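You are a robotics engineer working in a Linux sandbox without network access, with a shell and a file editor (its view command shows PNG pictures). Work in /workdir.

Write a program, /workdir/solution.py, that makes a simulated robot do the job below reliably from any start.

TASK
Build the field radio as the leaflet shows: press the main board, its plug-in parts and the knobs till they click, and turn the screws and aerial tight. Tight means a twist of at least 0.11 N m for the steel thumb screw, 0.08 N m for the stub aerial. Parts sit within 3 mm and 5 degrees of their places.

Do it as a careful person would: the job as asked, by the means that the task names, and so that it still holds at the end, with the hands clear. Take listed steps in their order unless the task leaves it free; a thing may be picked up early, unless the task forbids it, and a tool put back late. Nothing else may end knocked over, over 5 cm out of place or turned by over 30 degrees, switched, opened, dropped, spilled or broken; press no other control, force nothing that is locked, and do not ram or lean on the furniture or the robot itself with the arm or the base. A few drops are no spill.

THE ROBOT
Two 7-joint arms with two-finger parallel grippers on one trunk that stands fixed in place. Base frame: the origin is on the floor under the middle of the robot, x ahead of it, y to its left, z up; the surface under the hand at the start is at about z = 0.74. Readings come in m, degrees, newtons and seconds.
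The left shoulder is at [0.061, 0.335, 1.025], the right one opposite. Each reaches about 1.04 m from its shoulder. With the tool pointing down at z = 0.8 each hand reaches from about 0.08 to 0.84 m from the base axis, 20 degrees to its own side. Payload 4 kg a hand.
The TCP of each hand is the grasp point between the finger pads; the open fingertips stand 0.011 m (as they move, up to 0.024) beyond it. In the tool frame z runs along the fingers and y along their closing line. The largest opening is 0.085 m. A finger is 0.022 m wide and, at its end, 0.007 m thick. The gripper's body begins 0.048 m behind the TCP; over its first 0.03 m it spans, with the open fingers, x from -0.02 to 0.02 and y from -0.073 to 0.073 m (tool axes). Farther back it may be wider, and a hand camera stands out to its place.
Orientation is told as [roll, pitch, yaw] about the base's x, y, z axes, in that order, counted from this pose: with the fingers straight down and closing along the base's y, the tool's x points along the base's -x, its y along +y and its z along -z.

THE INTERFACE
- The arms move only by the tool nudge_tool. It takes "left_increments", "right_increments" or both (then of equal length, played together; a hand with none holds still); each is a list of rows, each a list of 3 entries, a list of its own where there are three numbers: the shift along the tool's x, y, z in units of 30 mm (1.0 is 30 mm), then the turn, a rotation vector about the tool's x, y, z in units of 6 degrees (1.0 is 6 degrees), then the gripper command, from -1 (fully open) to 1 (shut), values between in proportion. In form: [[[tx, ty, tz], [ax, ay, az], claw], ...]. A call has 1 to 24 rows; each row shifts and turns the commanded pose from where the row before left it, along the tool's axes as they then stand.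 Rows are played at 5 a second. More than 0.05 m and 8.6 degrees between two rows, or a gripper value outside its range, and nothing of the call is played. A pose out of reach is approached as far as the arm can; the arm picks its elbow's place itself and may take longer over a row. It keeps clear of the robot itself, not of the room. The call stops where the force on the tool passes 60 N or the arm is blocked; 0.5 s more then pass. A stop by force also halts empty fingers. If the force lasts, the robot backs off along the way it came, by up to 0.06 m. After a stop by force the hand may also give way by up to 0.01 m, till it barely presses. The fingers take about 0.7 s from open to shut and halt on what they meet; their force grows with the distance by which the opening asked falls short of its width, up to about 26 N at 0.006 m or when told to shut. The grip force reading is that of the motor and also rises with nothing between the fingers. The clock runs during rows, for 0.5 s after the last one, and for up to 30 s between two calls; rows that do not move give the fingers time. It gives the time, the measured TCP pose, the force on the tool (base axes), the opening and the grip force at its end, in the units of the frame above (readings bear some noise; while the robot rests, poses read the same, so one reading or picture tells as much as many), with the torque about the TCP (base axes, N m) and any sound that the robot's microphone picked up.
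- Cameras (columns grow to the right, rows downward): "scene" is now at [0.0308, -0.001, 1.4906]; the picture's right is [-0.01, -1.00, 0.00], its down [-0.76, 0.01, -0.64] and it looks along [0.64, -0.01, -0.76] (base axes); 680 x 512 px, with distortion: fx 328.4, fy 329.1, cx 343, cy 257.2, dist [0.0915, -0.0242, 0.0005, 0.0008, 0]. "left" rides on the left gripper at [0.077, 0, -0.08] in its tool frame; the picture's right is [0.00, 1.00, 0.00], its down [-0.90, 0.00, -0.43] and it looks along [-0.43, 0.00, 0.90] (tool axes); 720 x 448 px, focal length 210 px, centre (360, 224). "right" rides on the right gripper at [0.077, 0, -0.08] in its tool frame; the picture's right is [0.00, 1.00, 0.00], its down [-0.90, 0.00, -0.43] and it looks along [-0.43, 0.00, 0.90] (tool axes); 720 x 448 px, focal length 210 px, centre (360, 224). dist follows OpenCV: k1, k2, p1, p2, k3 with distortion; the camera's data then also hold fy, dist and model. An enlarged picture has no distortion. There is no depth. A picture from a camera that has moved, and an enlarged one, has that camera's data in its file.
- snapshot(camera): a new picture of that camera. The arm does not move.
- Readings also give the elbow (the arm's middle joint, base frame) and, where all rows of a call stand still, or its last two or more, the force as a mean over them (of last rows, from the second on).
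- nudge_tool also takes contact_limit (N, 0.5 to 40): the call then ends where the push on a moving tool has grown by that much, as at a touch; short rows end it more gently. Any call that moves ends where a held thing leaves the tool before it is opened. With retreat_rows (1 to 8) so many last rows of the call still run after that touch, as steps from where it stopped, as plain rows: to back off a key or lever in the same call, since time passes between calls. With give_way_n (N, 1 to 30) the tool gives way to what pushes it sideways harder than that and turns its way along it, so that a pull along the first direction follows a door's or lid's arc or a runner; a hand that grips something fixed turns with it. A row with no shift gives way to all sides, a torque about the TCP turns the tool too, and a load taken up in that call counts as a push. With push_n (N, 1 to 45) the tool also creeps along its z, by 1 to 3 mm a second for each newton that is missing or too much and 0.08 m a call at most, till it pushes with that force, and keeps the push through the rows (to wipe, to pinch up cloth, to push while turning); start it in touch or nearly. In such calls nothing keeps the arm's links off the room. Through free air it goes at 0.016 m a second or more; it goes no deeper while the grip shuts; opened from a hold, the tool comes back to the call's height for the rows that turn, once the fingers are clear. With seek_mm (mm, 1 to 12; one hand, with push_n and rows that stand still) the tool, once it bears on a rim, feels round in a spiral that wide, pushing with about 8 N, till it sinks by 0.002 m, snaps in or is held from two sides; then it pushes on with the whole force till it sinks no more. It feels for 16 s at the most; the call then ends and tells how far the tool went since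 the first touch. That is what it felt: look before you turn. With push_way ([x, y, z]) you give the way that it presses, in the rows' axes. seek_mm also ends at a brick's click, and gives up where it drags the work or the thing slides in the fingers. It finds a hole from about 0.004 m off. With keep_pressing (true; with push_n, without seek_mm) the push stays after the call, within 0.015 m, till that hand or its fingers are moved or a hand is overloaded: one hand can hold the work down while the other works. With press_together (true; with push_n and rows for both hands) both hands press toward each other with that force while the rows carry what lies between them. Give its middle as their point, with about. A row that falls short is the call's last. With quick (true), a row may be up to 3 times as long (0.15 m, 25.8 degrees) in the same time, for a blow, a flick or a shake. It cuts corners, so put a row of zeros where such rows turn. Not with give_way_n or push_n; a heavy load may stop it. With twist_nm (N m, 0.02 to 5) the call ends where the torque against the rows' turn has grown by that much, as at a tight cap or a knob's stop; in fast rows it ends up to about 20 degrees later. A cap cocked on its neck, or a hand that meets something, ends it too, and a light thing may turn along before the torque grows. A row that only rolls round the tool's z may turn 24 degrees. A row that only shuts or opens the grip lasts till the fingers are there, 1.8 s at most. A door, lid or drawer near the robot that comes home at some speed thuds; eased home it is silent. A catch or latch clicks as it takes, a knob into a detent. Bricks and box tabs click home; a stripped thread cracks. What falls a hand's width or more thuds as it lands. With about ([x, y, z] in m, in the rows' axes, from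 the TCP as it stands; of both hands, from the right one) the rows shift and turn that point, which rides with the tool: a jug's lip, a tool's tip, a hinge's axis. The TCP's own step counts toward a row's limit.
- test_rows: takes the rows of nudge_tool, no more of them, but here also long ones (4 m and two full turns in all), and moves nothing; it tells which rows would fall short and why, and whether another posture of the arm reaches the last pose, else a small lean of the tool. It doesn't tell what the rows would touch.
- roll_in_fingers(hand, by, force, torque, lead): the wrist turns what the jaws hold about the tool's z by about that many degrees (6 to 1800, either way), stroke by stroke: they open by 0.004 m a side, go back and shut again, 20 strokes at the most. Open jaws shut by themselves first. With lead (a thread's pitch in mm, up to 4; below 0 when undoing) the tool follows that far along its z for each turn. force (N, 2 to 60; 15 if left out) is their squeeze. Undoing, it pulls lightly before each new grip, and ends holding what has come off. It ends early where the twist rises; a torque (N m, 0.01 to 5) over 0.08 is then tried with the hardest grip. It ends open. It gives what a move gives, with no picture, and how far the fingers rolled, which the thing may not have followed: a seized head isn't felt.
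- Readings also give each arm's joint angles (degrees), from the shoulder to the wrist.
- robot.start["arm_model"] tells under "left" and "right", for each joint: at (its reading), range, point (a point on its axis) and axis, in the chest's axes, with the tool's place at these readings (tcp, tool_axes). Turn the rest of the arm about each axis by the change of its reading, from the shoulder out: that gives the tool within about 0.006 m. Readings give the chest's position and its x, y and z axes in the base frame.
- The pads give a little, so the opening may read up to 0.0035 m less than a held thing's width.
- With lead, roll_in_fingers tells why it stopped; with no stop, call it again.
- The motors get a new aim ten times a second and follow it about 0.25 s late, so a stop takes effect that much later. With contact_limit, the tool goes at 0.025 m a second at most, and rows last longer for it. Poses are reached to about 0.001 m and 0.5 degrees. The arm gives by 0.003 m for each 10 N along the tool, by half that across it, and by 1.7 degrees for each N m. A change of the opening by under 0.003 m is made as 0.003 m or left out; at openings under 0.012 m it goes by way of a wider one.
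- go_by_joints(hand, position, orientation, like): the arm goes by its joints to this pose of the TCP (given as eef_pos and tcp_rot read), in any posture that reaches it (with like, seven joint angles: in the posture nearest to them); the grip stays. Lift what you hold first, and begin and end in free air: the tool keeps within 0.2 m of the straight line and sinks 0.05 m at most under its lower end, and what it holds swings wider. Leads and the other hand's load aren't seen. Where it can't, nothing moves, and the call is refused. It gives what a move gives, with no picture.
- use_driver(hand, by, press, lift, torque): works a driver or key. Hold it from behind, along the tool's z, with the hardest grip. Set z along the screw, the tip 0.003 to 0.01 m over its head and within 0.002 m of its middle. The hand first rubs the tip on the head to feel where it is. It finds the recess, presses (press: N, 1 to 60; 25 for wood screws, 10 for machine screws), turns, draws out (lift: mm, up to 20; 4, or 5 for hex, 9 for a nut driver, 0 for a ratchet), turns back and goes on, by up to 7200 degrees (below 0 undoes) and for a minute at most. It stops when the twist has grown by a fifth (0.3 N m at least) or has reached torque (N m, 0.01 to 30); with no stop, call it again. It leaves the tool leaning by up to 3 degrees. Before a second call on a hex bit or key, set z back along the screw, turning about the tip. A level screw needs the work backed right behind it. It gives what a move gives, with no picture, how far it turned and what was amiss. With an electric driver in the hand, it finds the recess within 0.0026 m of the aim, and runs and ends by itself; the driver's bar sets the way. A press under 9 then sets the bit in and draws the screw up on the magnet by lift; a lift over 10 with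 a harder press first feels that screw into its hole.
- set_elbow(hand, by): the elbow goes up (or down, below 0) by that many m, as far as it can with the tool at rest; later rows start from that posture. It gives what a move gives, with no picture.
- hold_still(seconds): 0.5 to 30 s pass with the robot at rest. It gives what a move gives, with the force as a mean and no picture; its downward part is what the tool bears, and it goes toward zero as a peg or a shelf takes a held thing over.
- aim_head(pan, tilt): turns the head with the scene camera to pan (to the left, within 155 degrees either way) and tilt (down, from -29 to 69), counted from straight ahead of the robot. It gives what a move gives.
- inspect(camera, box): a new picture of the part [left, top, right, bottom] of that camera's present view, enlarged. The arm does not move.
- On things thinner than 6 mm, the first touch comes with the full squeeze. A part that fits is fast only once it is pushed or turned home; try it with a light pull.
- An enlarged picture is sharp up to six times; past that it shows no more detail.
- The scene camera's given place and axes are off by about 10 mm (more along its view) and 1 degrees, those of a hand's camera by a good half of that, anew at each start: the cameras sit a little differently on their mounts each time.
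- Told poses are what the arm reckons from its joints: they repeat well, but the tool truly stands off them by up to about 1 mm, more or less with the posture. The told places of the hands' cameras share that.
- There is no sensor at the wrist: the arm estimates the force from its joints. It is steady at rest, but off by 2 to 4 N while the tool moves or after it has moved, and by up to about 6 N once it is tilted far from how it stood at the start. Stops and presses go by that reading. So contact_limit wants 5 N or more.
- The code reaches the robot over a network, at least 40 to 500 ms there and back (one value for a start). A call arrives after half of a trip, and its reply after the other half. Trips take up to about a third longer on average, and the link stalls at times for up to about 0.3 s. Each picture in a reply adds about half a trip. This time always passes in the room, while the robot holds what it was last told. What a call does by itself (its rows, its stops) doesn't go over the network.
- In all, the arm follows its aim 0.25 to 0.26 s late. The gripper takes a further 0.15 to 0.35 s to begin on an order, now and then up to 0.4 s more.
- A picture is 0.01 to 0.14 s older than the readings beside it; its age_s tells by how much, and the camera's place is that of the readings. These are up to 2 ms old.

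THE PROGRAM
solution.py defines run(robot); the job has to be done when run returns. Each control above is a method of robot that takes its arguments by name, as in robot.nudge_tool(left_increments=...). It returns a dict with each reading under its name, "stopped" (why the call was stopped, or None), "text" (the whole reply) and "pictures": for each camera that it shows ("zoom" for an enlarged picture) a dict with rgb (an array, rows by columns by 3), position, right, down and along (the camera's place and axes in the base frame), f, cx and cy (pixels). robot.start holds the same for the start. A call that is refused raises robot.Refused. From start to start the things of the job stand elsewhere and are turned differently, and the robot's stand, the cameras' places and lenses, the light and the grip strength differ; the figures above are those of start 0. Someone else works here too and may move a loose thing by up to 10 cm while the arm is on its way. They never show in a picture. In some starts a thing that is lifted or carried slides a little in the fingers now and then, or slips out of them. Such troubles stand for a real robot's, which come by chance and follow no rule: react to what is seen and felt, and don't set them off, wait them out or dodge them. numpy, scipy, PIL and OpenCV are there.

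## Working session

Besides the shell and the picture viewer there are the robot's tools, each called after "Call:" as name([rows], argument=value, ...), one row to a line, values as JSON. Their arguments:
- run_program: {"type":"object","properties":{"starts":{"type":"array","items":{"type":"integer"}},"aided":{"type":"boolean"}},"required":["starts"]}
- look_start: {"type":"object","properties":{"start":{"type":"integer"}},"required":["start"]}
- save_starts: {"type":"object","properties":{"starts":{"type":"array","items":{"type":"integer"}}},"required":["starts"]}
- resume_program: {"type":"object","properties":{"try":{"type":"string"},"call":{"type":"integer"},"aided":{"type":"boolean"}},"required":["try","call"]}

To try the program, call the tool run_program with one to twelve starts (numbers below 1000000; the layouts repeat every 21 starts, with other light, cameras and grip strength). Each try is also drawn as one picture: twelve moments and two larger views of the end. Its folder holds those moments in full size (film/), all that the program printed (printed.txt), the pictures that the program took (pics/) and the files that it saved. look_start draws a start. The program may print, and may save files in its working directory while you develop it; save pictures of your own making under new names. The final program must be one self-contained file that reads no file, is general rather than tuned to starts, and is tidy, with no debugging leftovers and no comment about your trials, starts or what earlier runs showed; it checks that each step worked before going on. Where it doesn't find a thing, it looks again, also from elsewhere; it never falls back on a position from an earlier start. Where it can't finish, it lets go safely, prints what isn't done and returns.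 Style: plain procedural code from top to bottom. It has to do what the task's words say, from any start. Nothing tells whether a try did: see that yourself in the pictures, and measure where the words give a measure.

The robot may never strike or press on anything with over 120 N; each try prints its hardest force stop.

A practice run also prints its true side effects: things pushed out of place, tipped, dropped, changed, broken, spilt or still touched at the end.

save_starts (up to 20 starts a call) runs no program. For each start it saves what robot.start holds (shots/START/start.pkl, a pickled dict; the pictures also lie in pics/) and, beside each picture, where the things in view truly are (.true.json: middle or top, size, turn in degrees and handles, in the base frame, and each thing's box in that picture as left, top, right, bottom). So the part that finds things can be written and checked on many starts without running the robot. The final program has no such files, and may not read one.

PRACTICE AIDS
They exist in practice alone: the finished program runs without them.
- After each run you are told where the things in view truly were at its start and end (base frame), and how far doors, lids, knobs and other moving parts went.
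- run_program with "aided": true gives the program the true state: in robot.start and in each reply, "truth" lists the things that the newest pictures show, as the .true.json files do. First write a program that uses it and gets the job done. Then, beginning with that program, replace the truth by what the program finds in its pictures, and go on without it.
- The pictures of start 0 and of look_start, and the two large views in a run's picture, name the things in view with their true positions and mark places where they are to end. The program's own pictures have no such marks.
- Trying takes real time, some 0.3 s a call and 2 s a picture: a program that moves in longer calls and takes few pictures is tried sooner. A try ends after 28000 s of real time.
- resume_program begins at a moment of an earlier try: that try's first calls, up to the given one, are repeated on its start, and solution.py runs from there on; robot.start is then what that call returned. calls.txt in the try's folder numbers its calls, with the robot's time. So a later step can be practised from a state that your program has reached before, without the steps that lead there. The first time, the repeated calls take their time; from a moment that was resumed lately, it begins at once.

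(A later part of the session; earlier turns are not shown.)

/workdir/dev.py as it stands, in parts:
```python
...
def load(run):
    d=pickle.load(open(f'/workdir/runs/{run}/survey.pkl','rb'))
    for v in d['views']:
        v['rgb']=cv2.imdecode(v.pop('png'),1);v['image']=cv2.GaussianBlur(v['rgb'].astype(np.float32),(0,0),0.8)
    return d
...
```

Call:
run_program(starts=[4218,4200,4204,4208])

```text
start 4218: the program ran to its end; ended at 4147 s after 1914 calls; force stops 0; side effects: radio knob0 on the floor; picture: runs/030_start4218/film.png
truly, at the start (base frame, m): orange battery middle [0.517, 0.437, 0.761], turned -136.0 degrees; radio lid middle [0.77, 0.5, 0.78], turned -90.0 degrees; green main board middle [0.645, 0.495, 0.771], turned -90.0 degrees; red tuner module middle [0.757, -0.205, 0.76], turned 143.0 degrees; blue processor module middle [0.824, 0.247, 0.76], turned -13.0 degrees; purple display module middle [0.841, -0.171, 0.761], turned 40.0 degrees; silver crystal middle [0.539, 0.157, 0.758], turned -49.0 degrees; black buzzer middle [0.549, 0.115, 0.761], turned -75.0 degrees; tin shield middle [0.629, -0.094, 0.762], turned 68.0 degrees; steel thumb screw middle [0.651, 0.027, 0.762], turned 127.0 degrees; steel thumb screw middle [0.581, 0.061, 0.762], turned 24.0 degrees; steel thumb screw middle [0.561, 0.212, 0.762], turned -29.0 degrees; steel thumb screw middle [0.493, -0.077, 0.752], turned -164.0 degrees; black radio knob middle [0.484, 0.039, 0.749], turned 172.0 degrees; black radio knob middle [0.604, -0.038, 0.761], turned 47.0 degrees; black radio knob middle [0.745, -0.089, 0.761], turned 117.0 degrees
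truly, at the end (base frame, m): radio lid middle [0.705, 0.219, 0.802], turned -90.0 degrees; blue processor module middle [0.715, 0.249, 0.774], turned -91.0 degrees; purple display module middle [0.715, 0.175, 0.774], turned -90.0 degrees; silver crystal middle [0.715, 0.226, 0.773], turned 89.0 degrees; black buzzer middle [0.715, 0.206, 0.774], turned -180.0 degrees; steel thumb screw middle [0.656, 0.319, 0.794], turned 111.0 degrees; steel thumb screw middle [0.655, 0.119, 0.794], turned -156.0 degrees; steel thumb screw middle [0.755, 0.119, 0.794], turned -79.0 degrees; steel thumb screw middle [0.756, 0.319, 0.794], turned -76.0 degrees; black radio knob middle [0.231, 0.212, 0.011], turned -140.0 degrees; black radio knob middle [0.667, 0.227, 0.802], turned 77.0 degrees; black radio knob middle [0.667, 0.177, 0.802], turned 121.0 degrees; stub aerial middle [0.68, -0.16, 0.799], turned -90.0 degrees
Trouble: the board slipped out of the fingers.
Trouble: the tuner is not in its place.
Trouble: the buzzer slipped out of the fingers.
Trouble: the screw slipped out of the fingers.
Trouble: the screw is not to be seen.
Trouble: the screw slipped out of the fingers.
Trouble: the screw slipped out of the fingers.
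Trouble: the screw is not where it was.
Trouble: the screw is not to be seen.
Trouble: the screw is not where it was.
Trouble: the screw is not to be seen.
Trouble: the knob is not where it was.
Trouble: the knob is not to be seen.
Trouble: the knob is not to be seen.
Trouble: the knob is not to be seen.
Trouble: there is no way to take hold of the knob.
Trouble: the knob is not where it was.
Trouble: the knob is not to be seen.
Trouble: the knob is not to be seen.
Trouble: the knob is not to be seen.
Trouble: the knob is not to be seen.
Trouble: the knob is not to be seen.
Trouble: the knob is not to be seen.
Trouble: the knob is not to be seen.
Trouble: the knob is not to be seen.
Not done: knob, aerial.

start 4200: the program ran to its end; ended at 2569 s after 1048 calls; force stops 0; side effects: none; picture: runs/030_start4200/film.png
truly, at the start (base frame, m): orange battery middle [0.553, 0.093, 0.761], turned 115.0 degrees; radio lid middle [0.77, 0.3, 0.78], turned -90.0 degrees; green main board middle [0.645, 0.295, 0.771], turned -90.0 degrees; red tuner module middle [0.753, -0.176, 0.76], turned 37.0 degrees; blue processor module middle [0.643, -0.312, 0.76], turned -177.0 degrees; purple display module middle [0.69, -0.422, 0.751], turned 66.0 degrees; silver crystal middle [0.562, -0.067, 0.758], turned -8.0 degrees; black buzzer middle [0.884, -0.241, 0.749], turned 165.0 degrees; tin shield middle [0.799, 0.126, 0.762], turned 93.0 degrees; steel thumb screw middle [0.575, -0.109, 0.762], turned 102.0 degrees; steel thumb screw middle [0.535, -0.173, 0.762], turned 35.0 degrees; steel thumb screw middle [0.625, -0.385, 0.762], turned 94.0 degrees; steel thumb screw middle [0.74, -0.26, 0.762], turned -33.0 degrees; black radio knob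 middle [0.596, -0.164, 0.761], turned 151.0 degrees; black radio knob middle [0.494, -0.248, 0.751], turned -87.0 degrees; black radio knob middle [0.823, -0.376, 0.761], turned -144.0 degrees
truly, at the end (base frame, m): orange battery middle [0.706, -0.066, 0.766], turned 90.0 degrees; radio lid middle [0.705, 0.02, 0.807], turned -89.0 degrees; green main board middle [0.714, 0.033, 0.772], turned -90.0 degrees; red tuner module middle [0.714, 0.085, 0.78], turned -90.0 degrees; purple display module middle [0.714, -0.024, 0.777], turned -91.0 degrees; silver crystal middle [0.714, 0.028, 0.778], turned -90.0 degrees; black buzzer middle [0.714, 0.008, 0.778], turned -179.0 degrees; tin shield middle [0.714, 0.085, 0.781], turned 90.0 degrees; steel thumb screw middle [0.655, -0.081, 0.795], turned -45.0 degrees; steel thumb screw middle [0.753, 0.12, 0.802], turned -138.0 degrees; steel thumb screw middle [0.755, -0.079, 0.795], turned 135.0 degrees; steel thumb screw middle [0.653, 0.119, 0.803], turned -49.0 degrees; black radio knob middle [0.667, -0.023, 0.805], turned 144.0 degrees; black radio knob middle [0.666, 0.027, 0.807], turned -65.0 degrees; black radio knob middle [0.666, 0.077, 0.808], turned -68.0 degrees; stub aerial middle [0.714, -0.064, 0.843], turned -54.0 degrees
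Trouble: the tuner slipped out of the fingers.
Trouble: the screw slipped out of the fingers.
Trouble: the screw is not to be seen.
Trouble: the screw did not go in.
Trouble: the knob slipped out of the fingers.
The radio is built.

start 4204: the program ran to its end; ended at 2247 s after 840 calls; force stops 0; side effects: none; picture: runs/030_start4204/film.png
truly, at the start (base frame, m): orange battery middle [0.509, 0.32, 0.759], turned 108.0 degrees; radio lid middle [0.77, 0.35, 0.78], turned -90.0 degrees; green main board middle [0.645, 0.345, 0.771], turned -90.0 degrees; red tuner module middle [0.727, -0.103, 0.76], turned 92.0 degrees; blue processor module middle [0.869, -0.279, 0.75], turned 158.0 degrees; purple display module middle [0.76, -0.321, 0.761], turned -124.0 degrees; silver crystal middle [0.611, 0.097, 0.758], turned 89.0 degrees; black buzzer middle [0.604, -0.417, 0.749], turned 30.0 degrees; tin shield middle [0.522, 0.107, 0.762], turned -178.0 degrees; steel thumb screw middle [0.542, -0.167, 0.762], turned 142.0 degrees; steel thumb screw middle [0.662, -0.114, 0.762], turned -88.0 degrees; steel thumb screw middle [0.493, -0.045, 0.748], turned 161.0 degrees; steel thumb screw middle [0.846, -0.333, 0.762], turned 135.0 degrees; black radio knob middle [0.551, -0.062, 0.761], turned -155.0 degrees; black radio knob middle [0.637, -0.196, 0.761], turned 24.0 degrees; black radio knob middle [0.835, -0.133, 0.761], turned 97.0 degrees
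truly, at the end (base frame, m): radio lid middle [0.706, 0.069, 0.802], turned -90.0 degrees; green main board middle [0.716, 0.081, 0.767], turned -90.0 degrees; red tuner module middle [0.716, 0.133, 0.773], turned -90.0 degrees; purple display module middle [0.715, 0.025, 0.774], turned -89.0 degrees; silver crystal middle [0.716, 0.076, 0.773], turned -90.0 degrees; tin shield middle [0.716, 0.133, 0.775], turned 90.0 degrees; steel thumb screw middle [0.656, 0.169, 0.794], turned -147.0 degrees; steel thumb screw middle [0.756, 0.169, 0.794], turned -148.0 degrees; steel thumb screw middle [0.755, -0.031, 0.794], turned -106.0 degrees; steel thumb screw middle [0.655, -0.031, 0.794], turned -57.0 degrees; black radio knob middle [0.668, 0.127, 0.802], turned -130.0 degrees; black radio knob middle [0.668, 0.077, 0.802], turned 60.0 degrees; black radio knob middle [0.668, 0.027, 0.802], turned 132.0 degrees; stub aerial middle [0.713, -0.013, 0.842], turned -98.0 degrees; teal t-shirt middle [0.629, 0.685, 0.778], its own corners (two of the hem, then the upper outer ends) [[0.638, 0.807, 0.746], [0.619, 0.659, 0.745], [0.686, 0.679, 0.745], [0.653, 0.723, 0.75]], the middle of its top edge [0.655, 0.727, 0.77], 18% lying open; laundry basket middle [0.625, 0.69, 0.78], turned -90.0 degrees
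The radio is built.

start 4208: the program ran to its end; ended at 2213 s after 782 calls; force stops 0; side effects: none; picture: runs/030_start4208/film.png
truly, at the start (base frame, m): orange battery middle [0.587, 0.177, 0.761], turned -114.0 degrees; radio lid middle [0.77, 0.35, 0.78], turned -90.0 degrees; green main board middle [0.645, 0.345, 0.771], turned -90.0 degrees; red tuner module middle [0.599, 0.005, 0.76], turned 146.0 degrees; blue processor module middle [0.768, -0.268, 0.761], turned -163.0 degrees; purple display module middle [0.635, -0.3, 0.761], turned 163.0 degrees; silver crystal middle [0.825, 0.028, 0.758], turned 143.0 degrees; black buzzer middle [0.834, -0.016, 0.761], turned 146.0 degrees; tin shield middle [0.779, -0.368, 0.76], turned 3.0 degrees; steel thumb screw middle [0.543, -0.197, 0.762], turned 22.0 degrees; steel thumb screw middle [0.662, -0.193, 0.762], turned -48.0 degrees; steel thumb screw middle [0.721, -0.221, 0.764], turned 107.0 degrees; steel thumb screw middle [0.557, -0.324, 0.762], turned 24.0 degrees; black radio knob middle [0.611, -0.1, 0.761], turned -14.0 degrees; black radio knob middle [0.526, -0.108, 0.761], turned 140.0 degrees; black radio knob middle [0.683, -0.267, 0.761], turned 5.0 degrees
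truly, at the end (base frame, m): orange battery middle [0.704, -0.018, 0.765], turned -91.0 degrees; radio lid middle [0.705, 0.07, 0.802], turned -91.0 degrees; green main board middle [0.715, 0.081, 0.767], turned -90.0 degrees; red tuner module middle [0.716, 0.133, 0.773], turned -91.0 degrees; blue processor module middle [0.715, 0.099, 0.774], turned -92.0 degrees; purple display module middle [0.715, 0.025, 0.774], turned -91.0 degrees; silver crystal middle [0.715, 0.076, 0.773], turned 90.0 degrees; steel thumb screw middle [0.755, -0.031, 0.794], turned -115.0 degrees; steel thumb screw middle [0.656, 0.17, 0.794], turned -49.0 degrees; steel thumb screw middle [0.655, -0.03, 0.794], turned 160.0 degrees; steel thumb screw middle [0.756, 0.169, 0.794], turned -156.0 degrees; black radio knob middle [0.667, 0.028, 0.802], turned -8.0 degrees; black radio knob middle [0.668, 0.128, 0.802], turned 177.0 degrees; black radio knob middle [0.667, 0.078, 0.802], turned 116.0 degrees; stub aerial middle [0.712, -0.013, 0.842], turned -90.0 degrees; teal t-shirt middle [0.629, 0.685, 0.778], its own corners (two of the hem, then the upper outer ends) [[0.638, 0.807, 0.746], [0.619, 0.659, 0.745], [0.686, 0.679, 0.745], [0.653, 0.723, 0.75]], the middle of its top edge [0.655, 0.727, 0.77], 18% lying open
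The radio is built.
```

```bash
cd /workdir; cat t88.py; ls runs/030_start4218 runs/030_start4218/film; ls runs/030_start4218/pics | wc -l; head -c 1500 runs/030_start4218/calls.txt; cat runs/030_start4218/printed.txt | head -30
```

```text
import sys,glob,cv2,numpy as np,os
# sheet of chosen pictures: run:idx,idx (negative = from the end; or =NNN picture number)
tiles=[]
for a in sys.argv[1:]:
    run,idx=a.split(':'); fs=sorted(glob.glob(f'runs/{run}/pics/*.png'),key=lambda f:int(os.path.basename(f).split('_')[0]))
    for i in idx.split(','):
        if '~' in i: lo,hi=map(int,i.split('~')); sel=fs[lo:hi or None]
        else: sel=[fs[int(i)]]
        for f in sel:
            im=cv2.imread(f); W=int(os.environ.get('TW',480)); im=cv2.resize(im,(W,W*5//8),interpolation=cv2.INTER_AREA)
            cv2.putText(im,f"{run[9:]} {fs.index(f)} {os.path.basename(f)[:-9]}",(3,14),0,0.45,(0,255,255),1); tiles.append(im)
n=int(os.environ.get('NC',3))
while len(tiles)%n: tiles.append(0*tiles[0])
cv2.imwrite('v/a.png',np.vstack([np.hstack(tiles[i:i+n]) for i in range(0,len(tiles),n)]))
runs/030_start4218:
calls.txt
film
film.png
pics
printed.txt
solution.py

runs/030_start4218/film:
00_0s.png
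01_74s.png
02_173s.png
03_342s.png
04_568s.png
05_976s.png
06_1269s.png
07_1778s.png
08_2222s.png
09_3083s.png
10_3598s.png
11_4147s.png
1366
1 3.7 s test_rows
2 8.3 s nudge_tool
3 8.6 s test_rows
4 12.7 s nudge_tool
5 13.0 s inspect
6 13.5 s test_rows
7 17.5 s nudge_tool
8 17.8 s inspect
9 18.4 s inspect
10 18.9 s test_rows
11 22.2 s nudge_tool
12 22.5 s inspect
13 28.0 s snapshot
14 28.5 s test_rows
15 30.5 s nudge_tool
16 30.9 s inspect
17 31.4 s inspect
18 32.0 s test_rows
19 33.6 s nudge_tool
20 33.9 s inspect
21 34.4 s inspect
22 35.0 s test_rows
23 36.6 s nudge_tool
24 36.9 s inspect
25 37.4 s inspect
26 38.0 s test_rows
27 40.4 s nudge_tool
28 40.7 s inspect
29 41.3 s inspect
30 41.8 s test_rows
31 45.2 s nudge_tool
32 45.5 s inspect
33 46.1 s inspect
34 46.6 s test_rows
35 48.4 s nudge_tool
36 48.7 s inspect
37 49.3 s inspect
38 49.8 s test_rows
39 51.6 s nudge_tool
40 51.9 s inspect
41 52.5 s inspect
42 53.1 s test_rows
43 55.5 s nudge_tool
44 55.9 s inspect
45 56.4 s inspect
46 56.9 s test_rows
47 61.8 s nudge_tool
48 62.2 s test_rows
49 67.9 s nudge_tool
50 68.2 s inspect
51 68.7 s test_rows
52 74.3 s nudge_tool
53 74.7 s inspect
54 75.2 s inspect
55 75.8 s test_rows
56 77.7 s nudge_tool
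57 78.1 s inspect
58 85.0 s snapshot
59 85.5 s test_rows
60 88.0 s nudge_tool
61 88.3 s inspect
62 88.8 s inspect
63 89.3 s test_rows
64 91.2 s nudge_tool
65 91.5 s inspect
66 92.1 s inspect
67 92.6 s test_rows
68 94.8 s nudge_tool
69 95.1 s inspect
70 95.6 s inspect
71 126.2 s test_rows
72 129.5 s nudge_tool
73 129.9 s test_rows
74 133.2 s nudge_tool
75 133.6 s inspect
76 135.2 s nudge_tool
77 135.6 s inspect
78 143.3 Trouble: the board slipped out of the fingers.
Trouble: the tuner is not in its place.
Trouble: the buzzer slipped out of the fingers.
Trouble: the screw slipped out of the fingers.
Trouble: the screw is not to be seen.
Trouble: the screw slipped out of the fingers.
Trouble: the screw slipped out of the fingers.
Trouble: the screw is not where it was.
Trouble: the screw is not to be seen.
Trouble: the screw is not where it was.
Trouble: the screw is not to be seen.
Trouble: the knob is not where it was.
Trouble: the knob is not to be seen.
Trouble: the knob is not to be seen.
Trouble: the knob is not to be seen.
Trouble: there is no way to take hold of the knob.
Trouble: the knob is not where it was.
Trouble: the knob is not to be seen.
Trouble: the knob is not to be seen.
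Trouble: the knob is not to be seen.
Trouble: the knob is not to be seen.
Trouble: the knob is not to be seen.
Trouble: the knob is not to be seen.
Trouble: the knob is not to be seen.
Trouble: the knob is not to be seen.
Not done: knob, aerial.
```

View /workdir/runs/030_start4218/film.png

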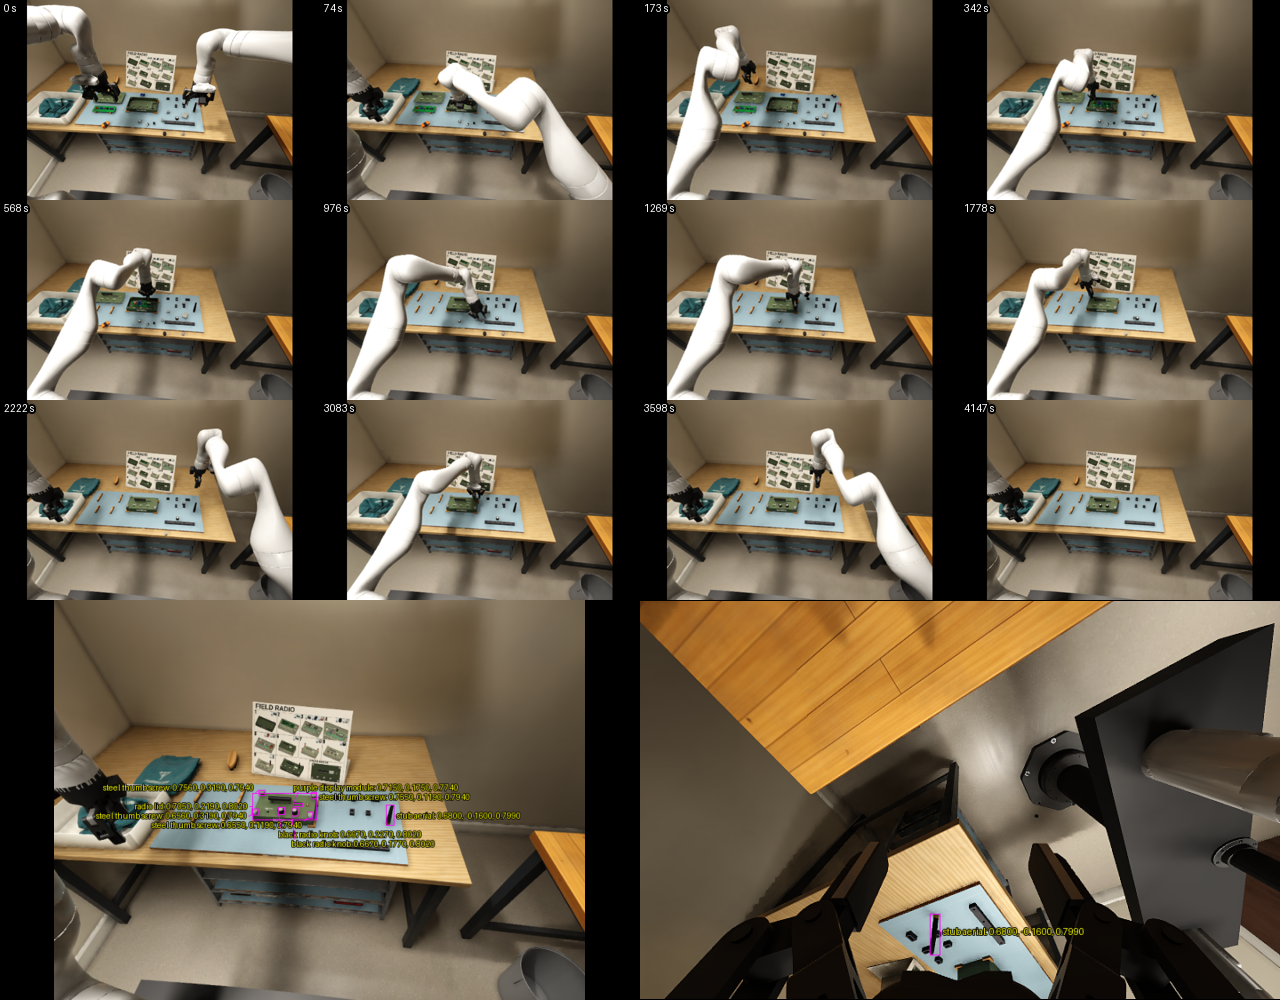

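```bash
cd /workdir && cat > t102.py <<'EOF'
import sys,glob,json,cv2,numpy as np,os
# crops round a base-frame point from all pictures of a run that show it
run=sys.argv[1];P=np.array(eval(sys.argv[2]))/1000;half=float(sys.argv[3])/1000
lo,hi=(map(int,sys.argv[4].split('~')) if len(sys.argv)>4 else (0,10**6))
fs=sorted(glob.glob(f'runs/{run}/pics/*.json'),key=lambda f:int(os.path.basename(f).split('_')[0]))
tiles=[];S=int(os.environ.get('S',150))
for f in fs:
    n=int(os.path.basename(f).split('_')[0])
    if not lo<=n<=hi: continue
    d=json.load(open(f))
    try: A=np.array([d['right'],d['down'],d['along']]);p=A@(P-np.array(d['position']))
    except Exception: print(d.keys());break
    if p[2]<0.03: continue
    u,v=d['cx']+d['f']*p[0]/p[2],d['cy']+d['f']*p[1]/p[2]
    if not(5<u<715 and 5<v<443): continue
    im=cv2.imread(f[:-5]+'.png');r=d['f']*half/p[2]
    M=np.float32([[S/2/r,0,S/2-u*S/2/r],[0,S/2/r,S/2-v*S/2/r]])
    t=cv2.warpAffine(im,M,(S,S),flags=cv2.INTER_AREA);cv2.putText(t,os.path.basename(f)[:-5],(2,12),0,0.4,(0,255,255),1);tiles.append(t)
print(len(tiles))
mx=int(os.environ.get('MX',60))
if len(tiles)>mx: tiles=[tiles[i] for i in np.linspace(0,len(tiles)-1,mx).astype(int)]
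n=1500//S
while len(tiles)%n: tiles.append(0*tiles[0])
cv2.imwrite('v/a.png',np.vstack([np.hstack(tiles[i:i+n]) for i in range(0,len(tiles),n)]))
EOF
ls runs/030_start4218/pics | head -6; cat runs/030_start4218/pics/$(ls runs/030_start4218/pics | grep json | sed -n 5p); python t102.py 030_start4218 "(484,39,749)" 60
```

```text
000_left.json
000_left.png
000_right.json
000_right.png
000_scene.json
000_scene.png
{"position": [0.6248, 0.2643, 0.9997], "right": [-0.0034, -1.0, -0.0048], "down": [-0.9953, 0.0029, 0.0977], "along": [-0.0976, 0.0051, -0.9953], "f": 630.0, "cx": 204.0, "cy": 558.5, "age_s": 0.028}102
```

View /workdir/v/a.png

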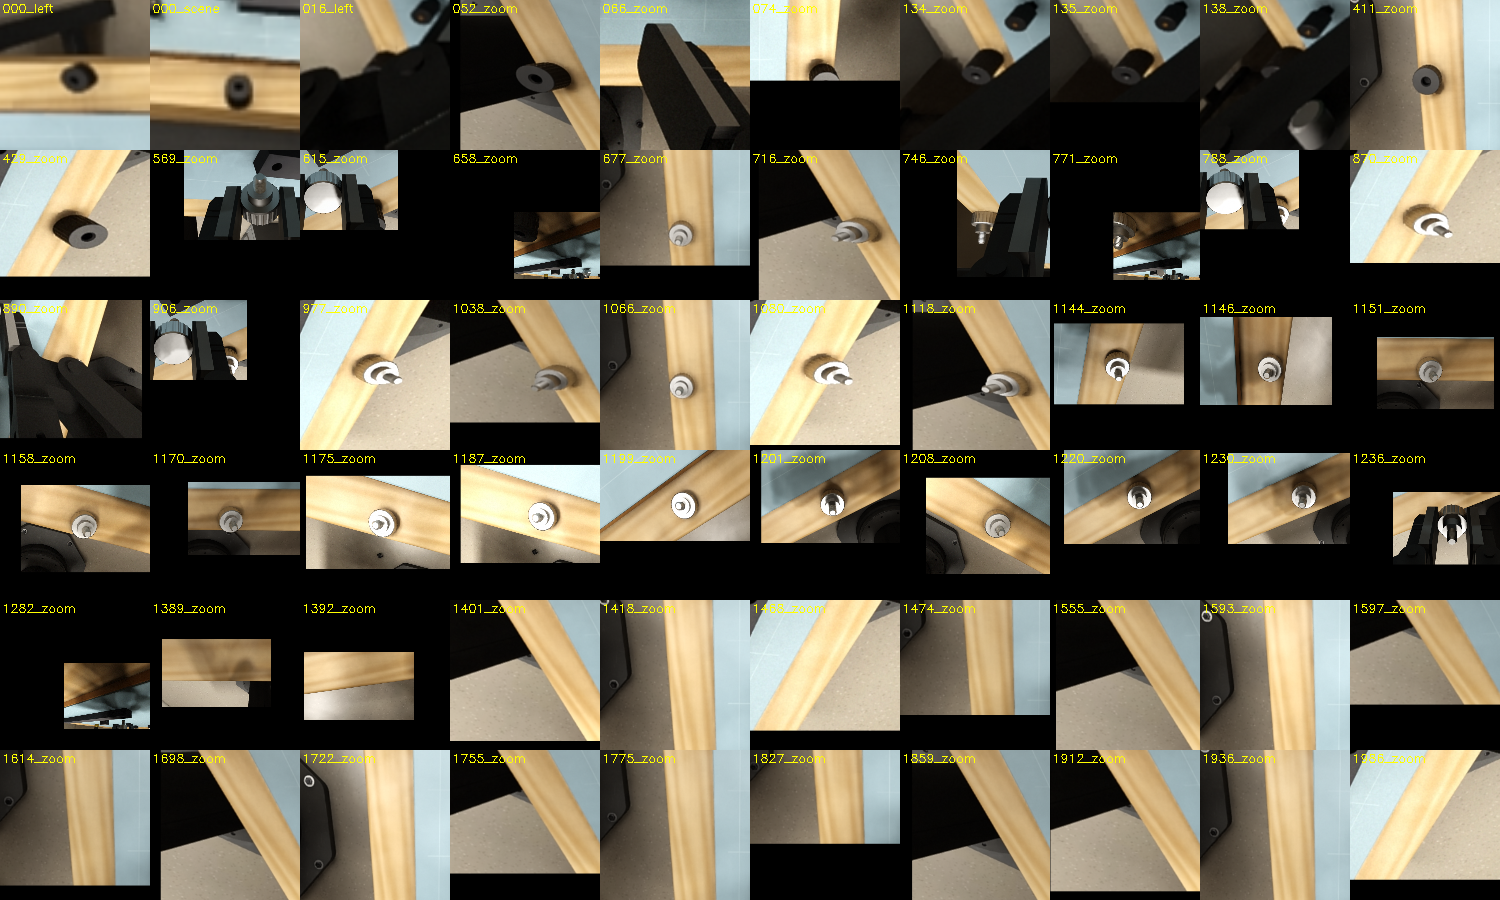

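```bash
cd /workdir && python - <<'EOF'
import glob,os
fs=sorted(glob.glob('runs/030_start4218/pics/*.png'),key=lambda f:int(os.path.basename(f).split('_')[0]))
print([(i,os.path.basename(f)[:-4]) for i,f in enumerate(fs) if 545<=int(os.path.basename(f).split('_')[0])<=680])
EOF
S=250 python t102.py 030_start4218 "(500,30,749)" 110 430~690; sed -n '520,640p' runs/030_start4218/calls.txt | awk '{printf "%s:%s:%s ",$1,$2,substr($4,1,4)}'
```

```text
[(156, '546_zoom'), (157, '549_zoom'), (158, '551_zoom'), (159, '557_zoom'), (160, '560_zoom'), (161, '562_zoom'), (162, '569_zoom'), (163, '572_zoom'), (164, '581_zoom'), (165, '583_zoom'), (166, '589_zoom'), (167, '592_zoom'), (168, '593_zoom'), (169, '596_zoom'), (170, '597_zoom'), (171, '607_zoom'), (172, '609_zoom'), (173, '615_zoom'), (174, '617_zoom'), (175, '618_zoom'), (176, '620_zoom'), (177, '621_zoom'), (178, '636_zoom'), (179, '642_zoom'), (180, '644_zoom'), (181, '650_zoom'), (182, '654_zoom'), (183, '655_zoom'), (184, '657_zoom'), (185, '658_zoom'), (186, '666_zoom'), (187, '668_zoom'), (188, '677_zoom'), (189, '678_zoom')]
8
520:983.4:test 521:986.1:nudg 522:986.5:insp 523:989.0:nudg 524:990.4:nudg 525:992.6:nudg 526:994.3:nudg 527:997.1:test 528:999.7:nudg 529:1000.1:test 530:1005.0:nudg 531:1005.4:insp 532:1007.2:nudg 533:1007.5:insp 534:1013.3:nudg 535:1015.1:nudg 536:1016.5:nudg 537:1018.1:nudg 538:1019.6:nudg 539:1019.9:insp 540:1021.9:test 541:1026.7:nudg 542:1027.0:insp 543:1027.7:insp 544:1029.2:nudg 545:1029.5:insp 546:1030.2:insp 547:1032.4:nudg 548:1050.2:nudg 549:1052.4:nudg 550:1054.3:nudg 551:1055.3:nudg 552:1055.9:test 553:1059.8:nudg 554:1060.2:test 555:1063.1:nudg 556:1063.4:insp 557:1064.8:nudg 558:1065.2:insp 559:1069.5:nudg 560:1071.2:nudg 561:1072.7:nudg 562:1074.2:nudg 563:1075.6:nudg 564:1076.0:insp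 565:1078.0:nudg 566:1078.3:insp 567:1079.0:insp 568:1080.9:nudg 569:1081.2:insp 570:1081.9:insp 571:1085.2:nudg 572:1087.7:nudg 573:1123.8:roll 574:1125.3:nudg 575:1170.0:roll 576:1171.4:nudg 577:1216.1:roll 578:1217.7:nudg 579:1269.3:roll 580:1270.7:nudg 581:1272.4:nudg 582:1272.7:insp 583:1277.9:test 584:1281.9:nudg 585:1282.2:test 586:1286.8:nudg 587:1288.8:set_ 588:1289.2:insp 589:1291.0:nudg 590:1291.4:insp 591:1299.2:nudg 592:1300.9:nudg 593:1302.3:nudg 594:1304.0:nudg 595:1305.5:nudg 596:1305.8:insp 597:1307.5:test 598:1313.1:nudg 599:1315.2:nudg 600:1315.5:insp 601:1316.2:insp 602:1317.8:nudg 603:1318.2:insp 604:1318.8:insp 605:1321.3:nudg 606:1322.8:nudg 607:1324.4:nudg 608:1325.0:test 609:1329.8:nudg 610:1330.2:test 611:1333.2:nudg 612:1333.5:insp 613:1335.7:nudg 614:1336.0:insp 615:1341.6:nudg 616:1343.2:nudg 617:1344.7:nudg 618:1346.3:nudg 619:1347.8:nudg 620:1348.2:test 621:1352.0:nudg 622:1352.4:insp 623:1352.9:insp 624:1353.4:test 625:1356.2:nudg 626:1356.5:insp 627:1357.0:insp 628:1357.5:test 629:1359.3:nudg 630:1359.6:insp 631:1360.2:insp 632:1360.7:test 633:1365.5:nudg 634:1365.9:test 635:1370.5:nudg 636:1370.9:insp 637:1371.4:insp 638:1379.0:test 639:1381.9:nudg 640:1382.2:insp 
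```

View /workdir/v/a.png

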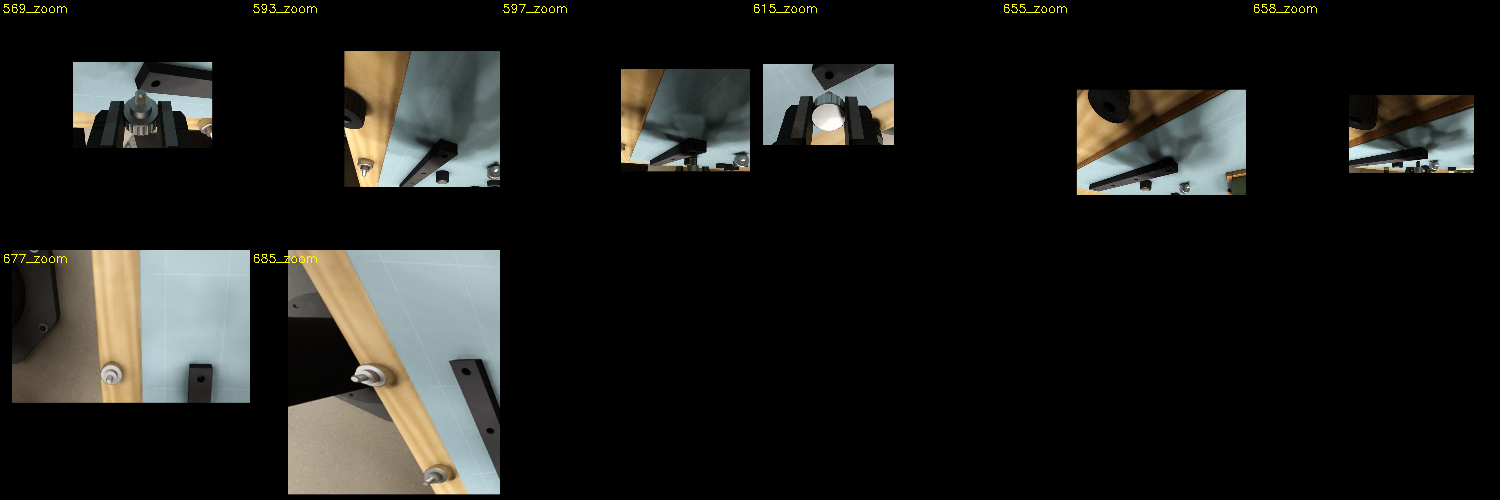

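```bash
cd /workdir && ls runs/030_start4200/film; S=214 MX=42 python t102.py 030_start4200 "(650,125,765)" 45
```

```text
00_0s.png
01_54s.png
02_146s.png
03_208s.png
04_327s.png
05_503s.png
06_785s.png
07_1097s.png
08_1410s.png
09_1686s.png
10_2153s.png
11_2569s.png
73
```

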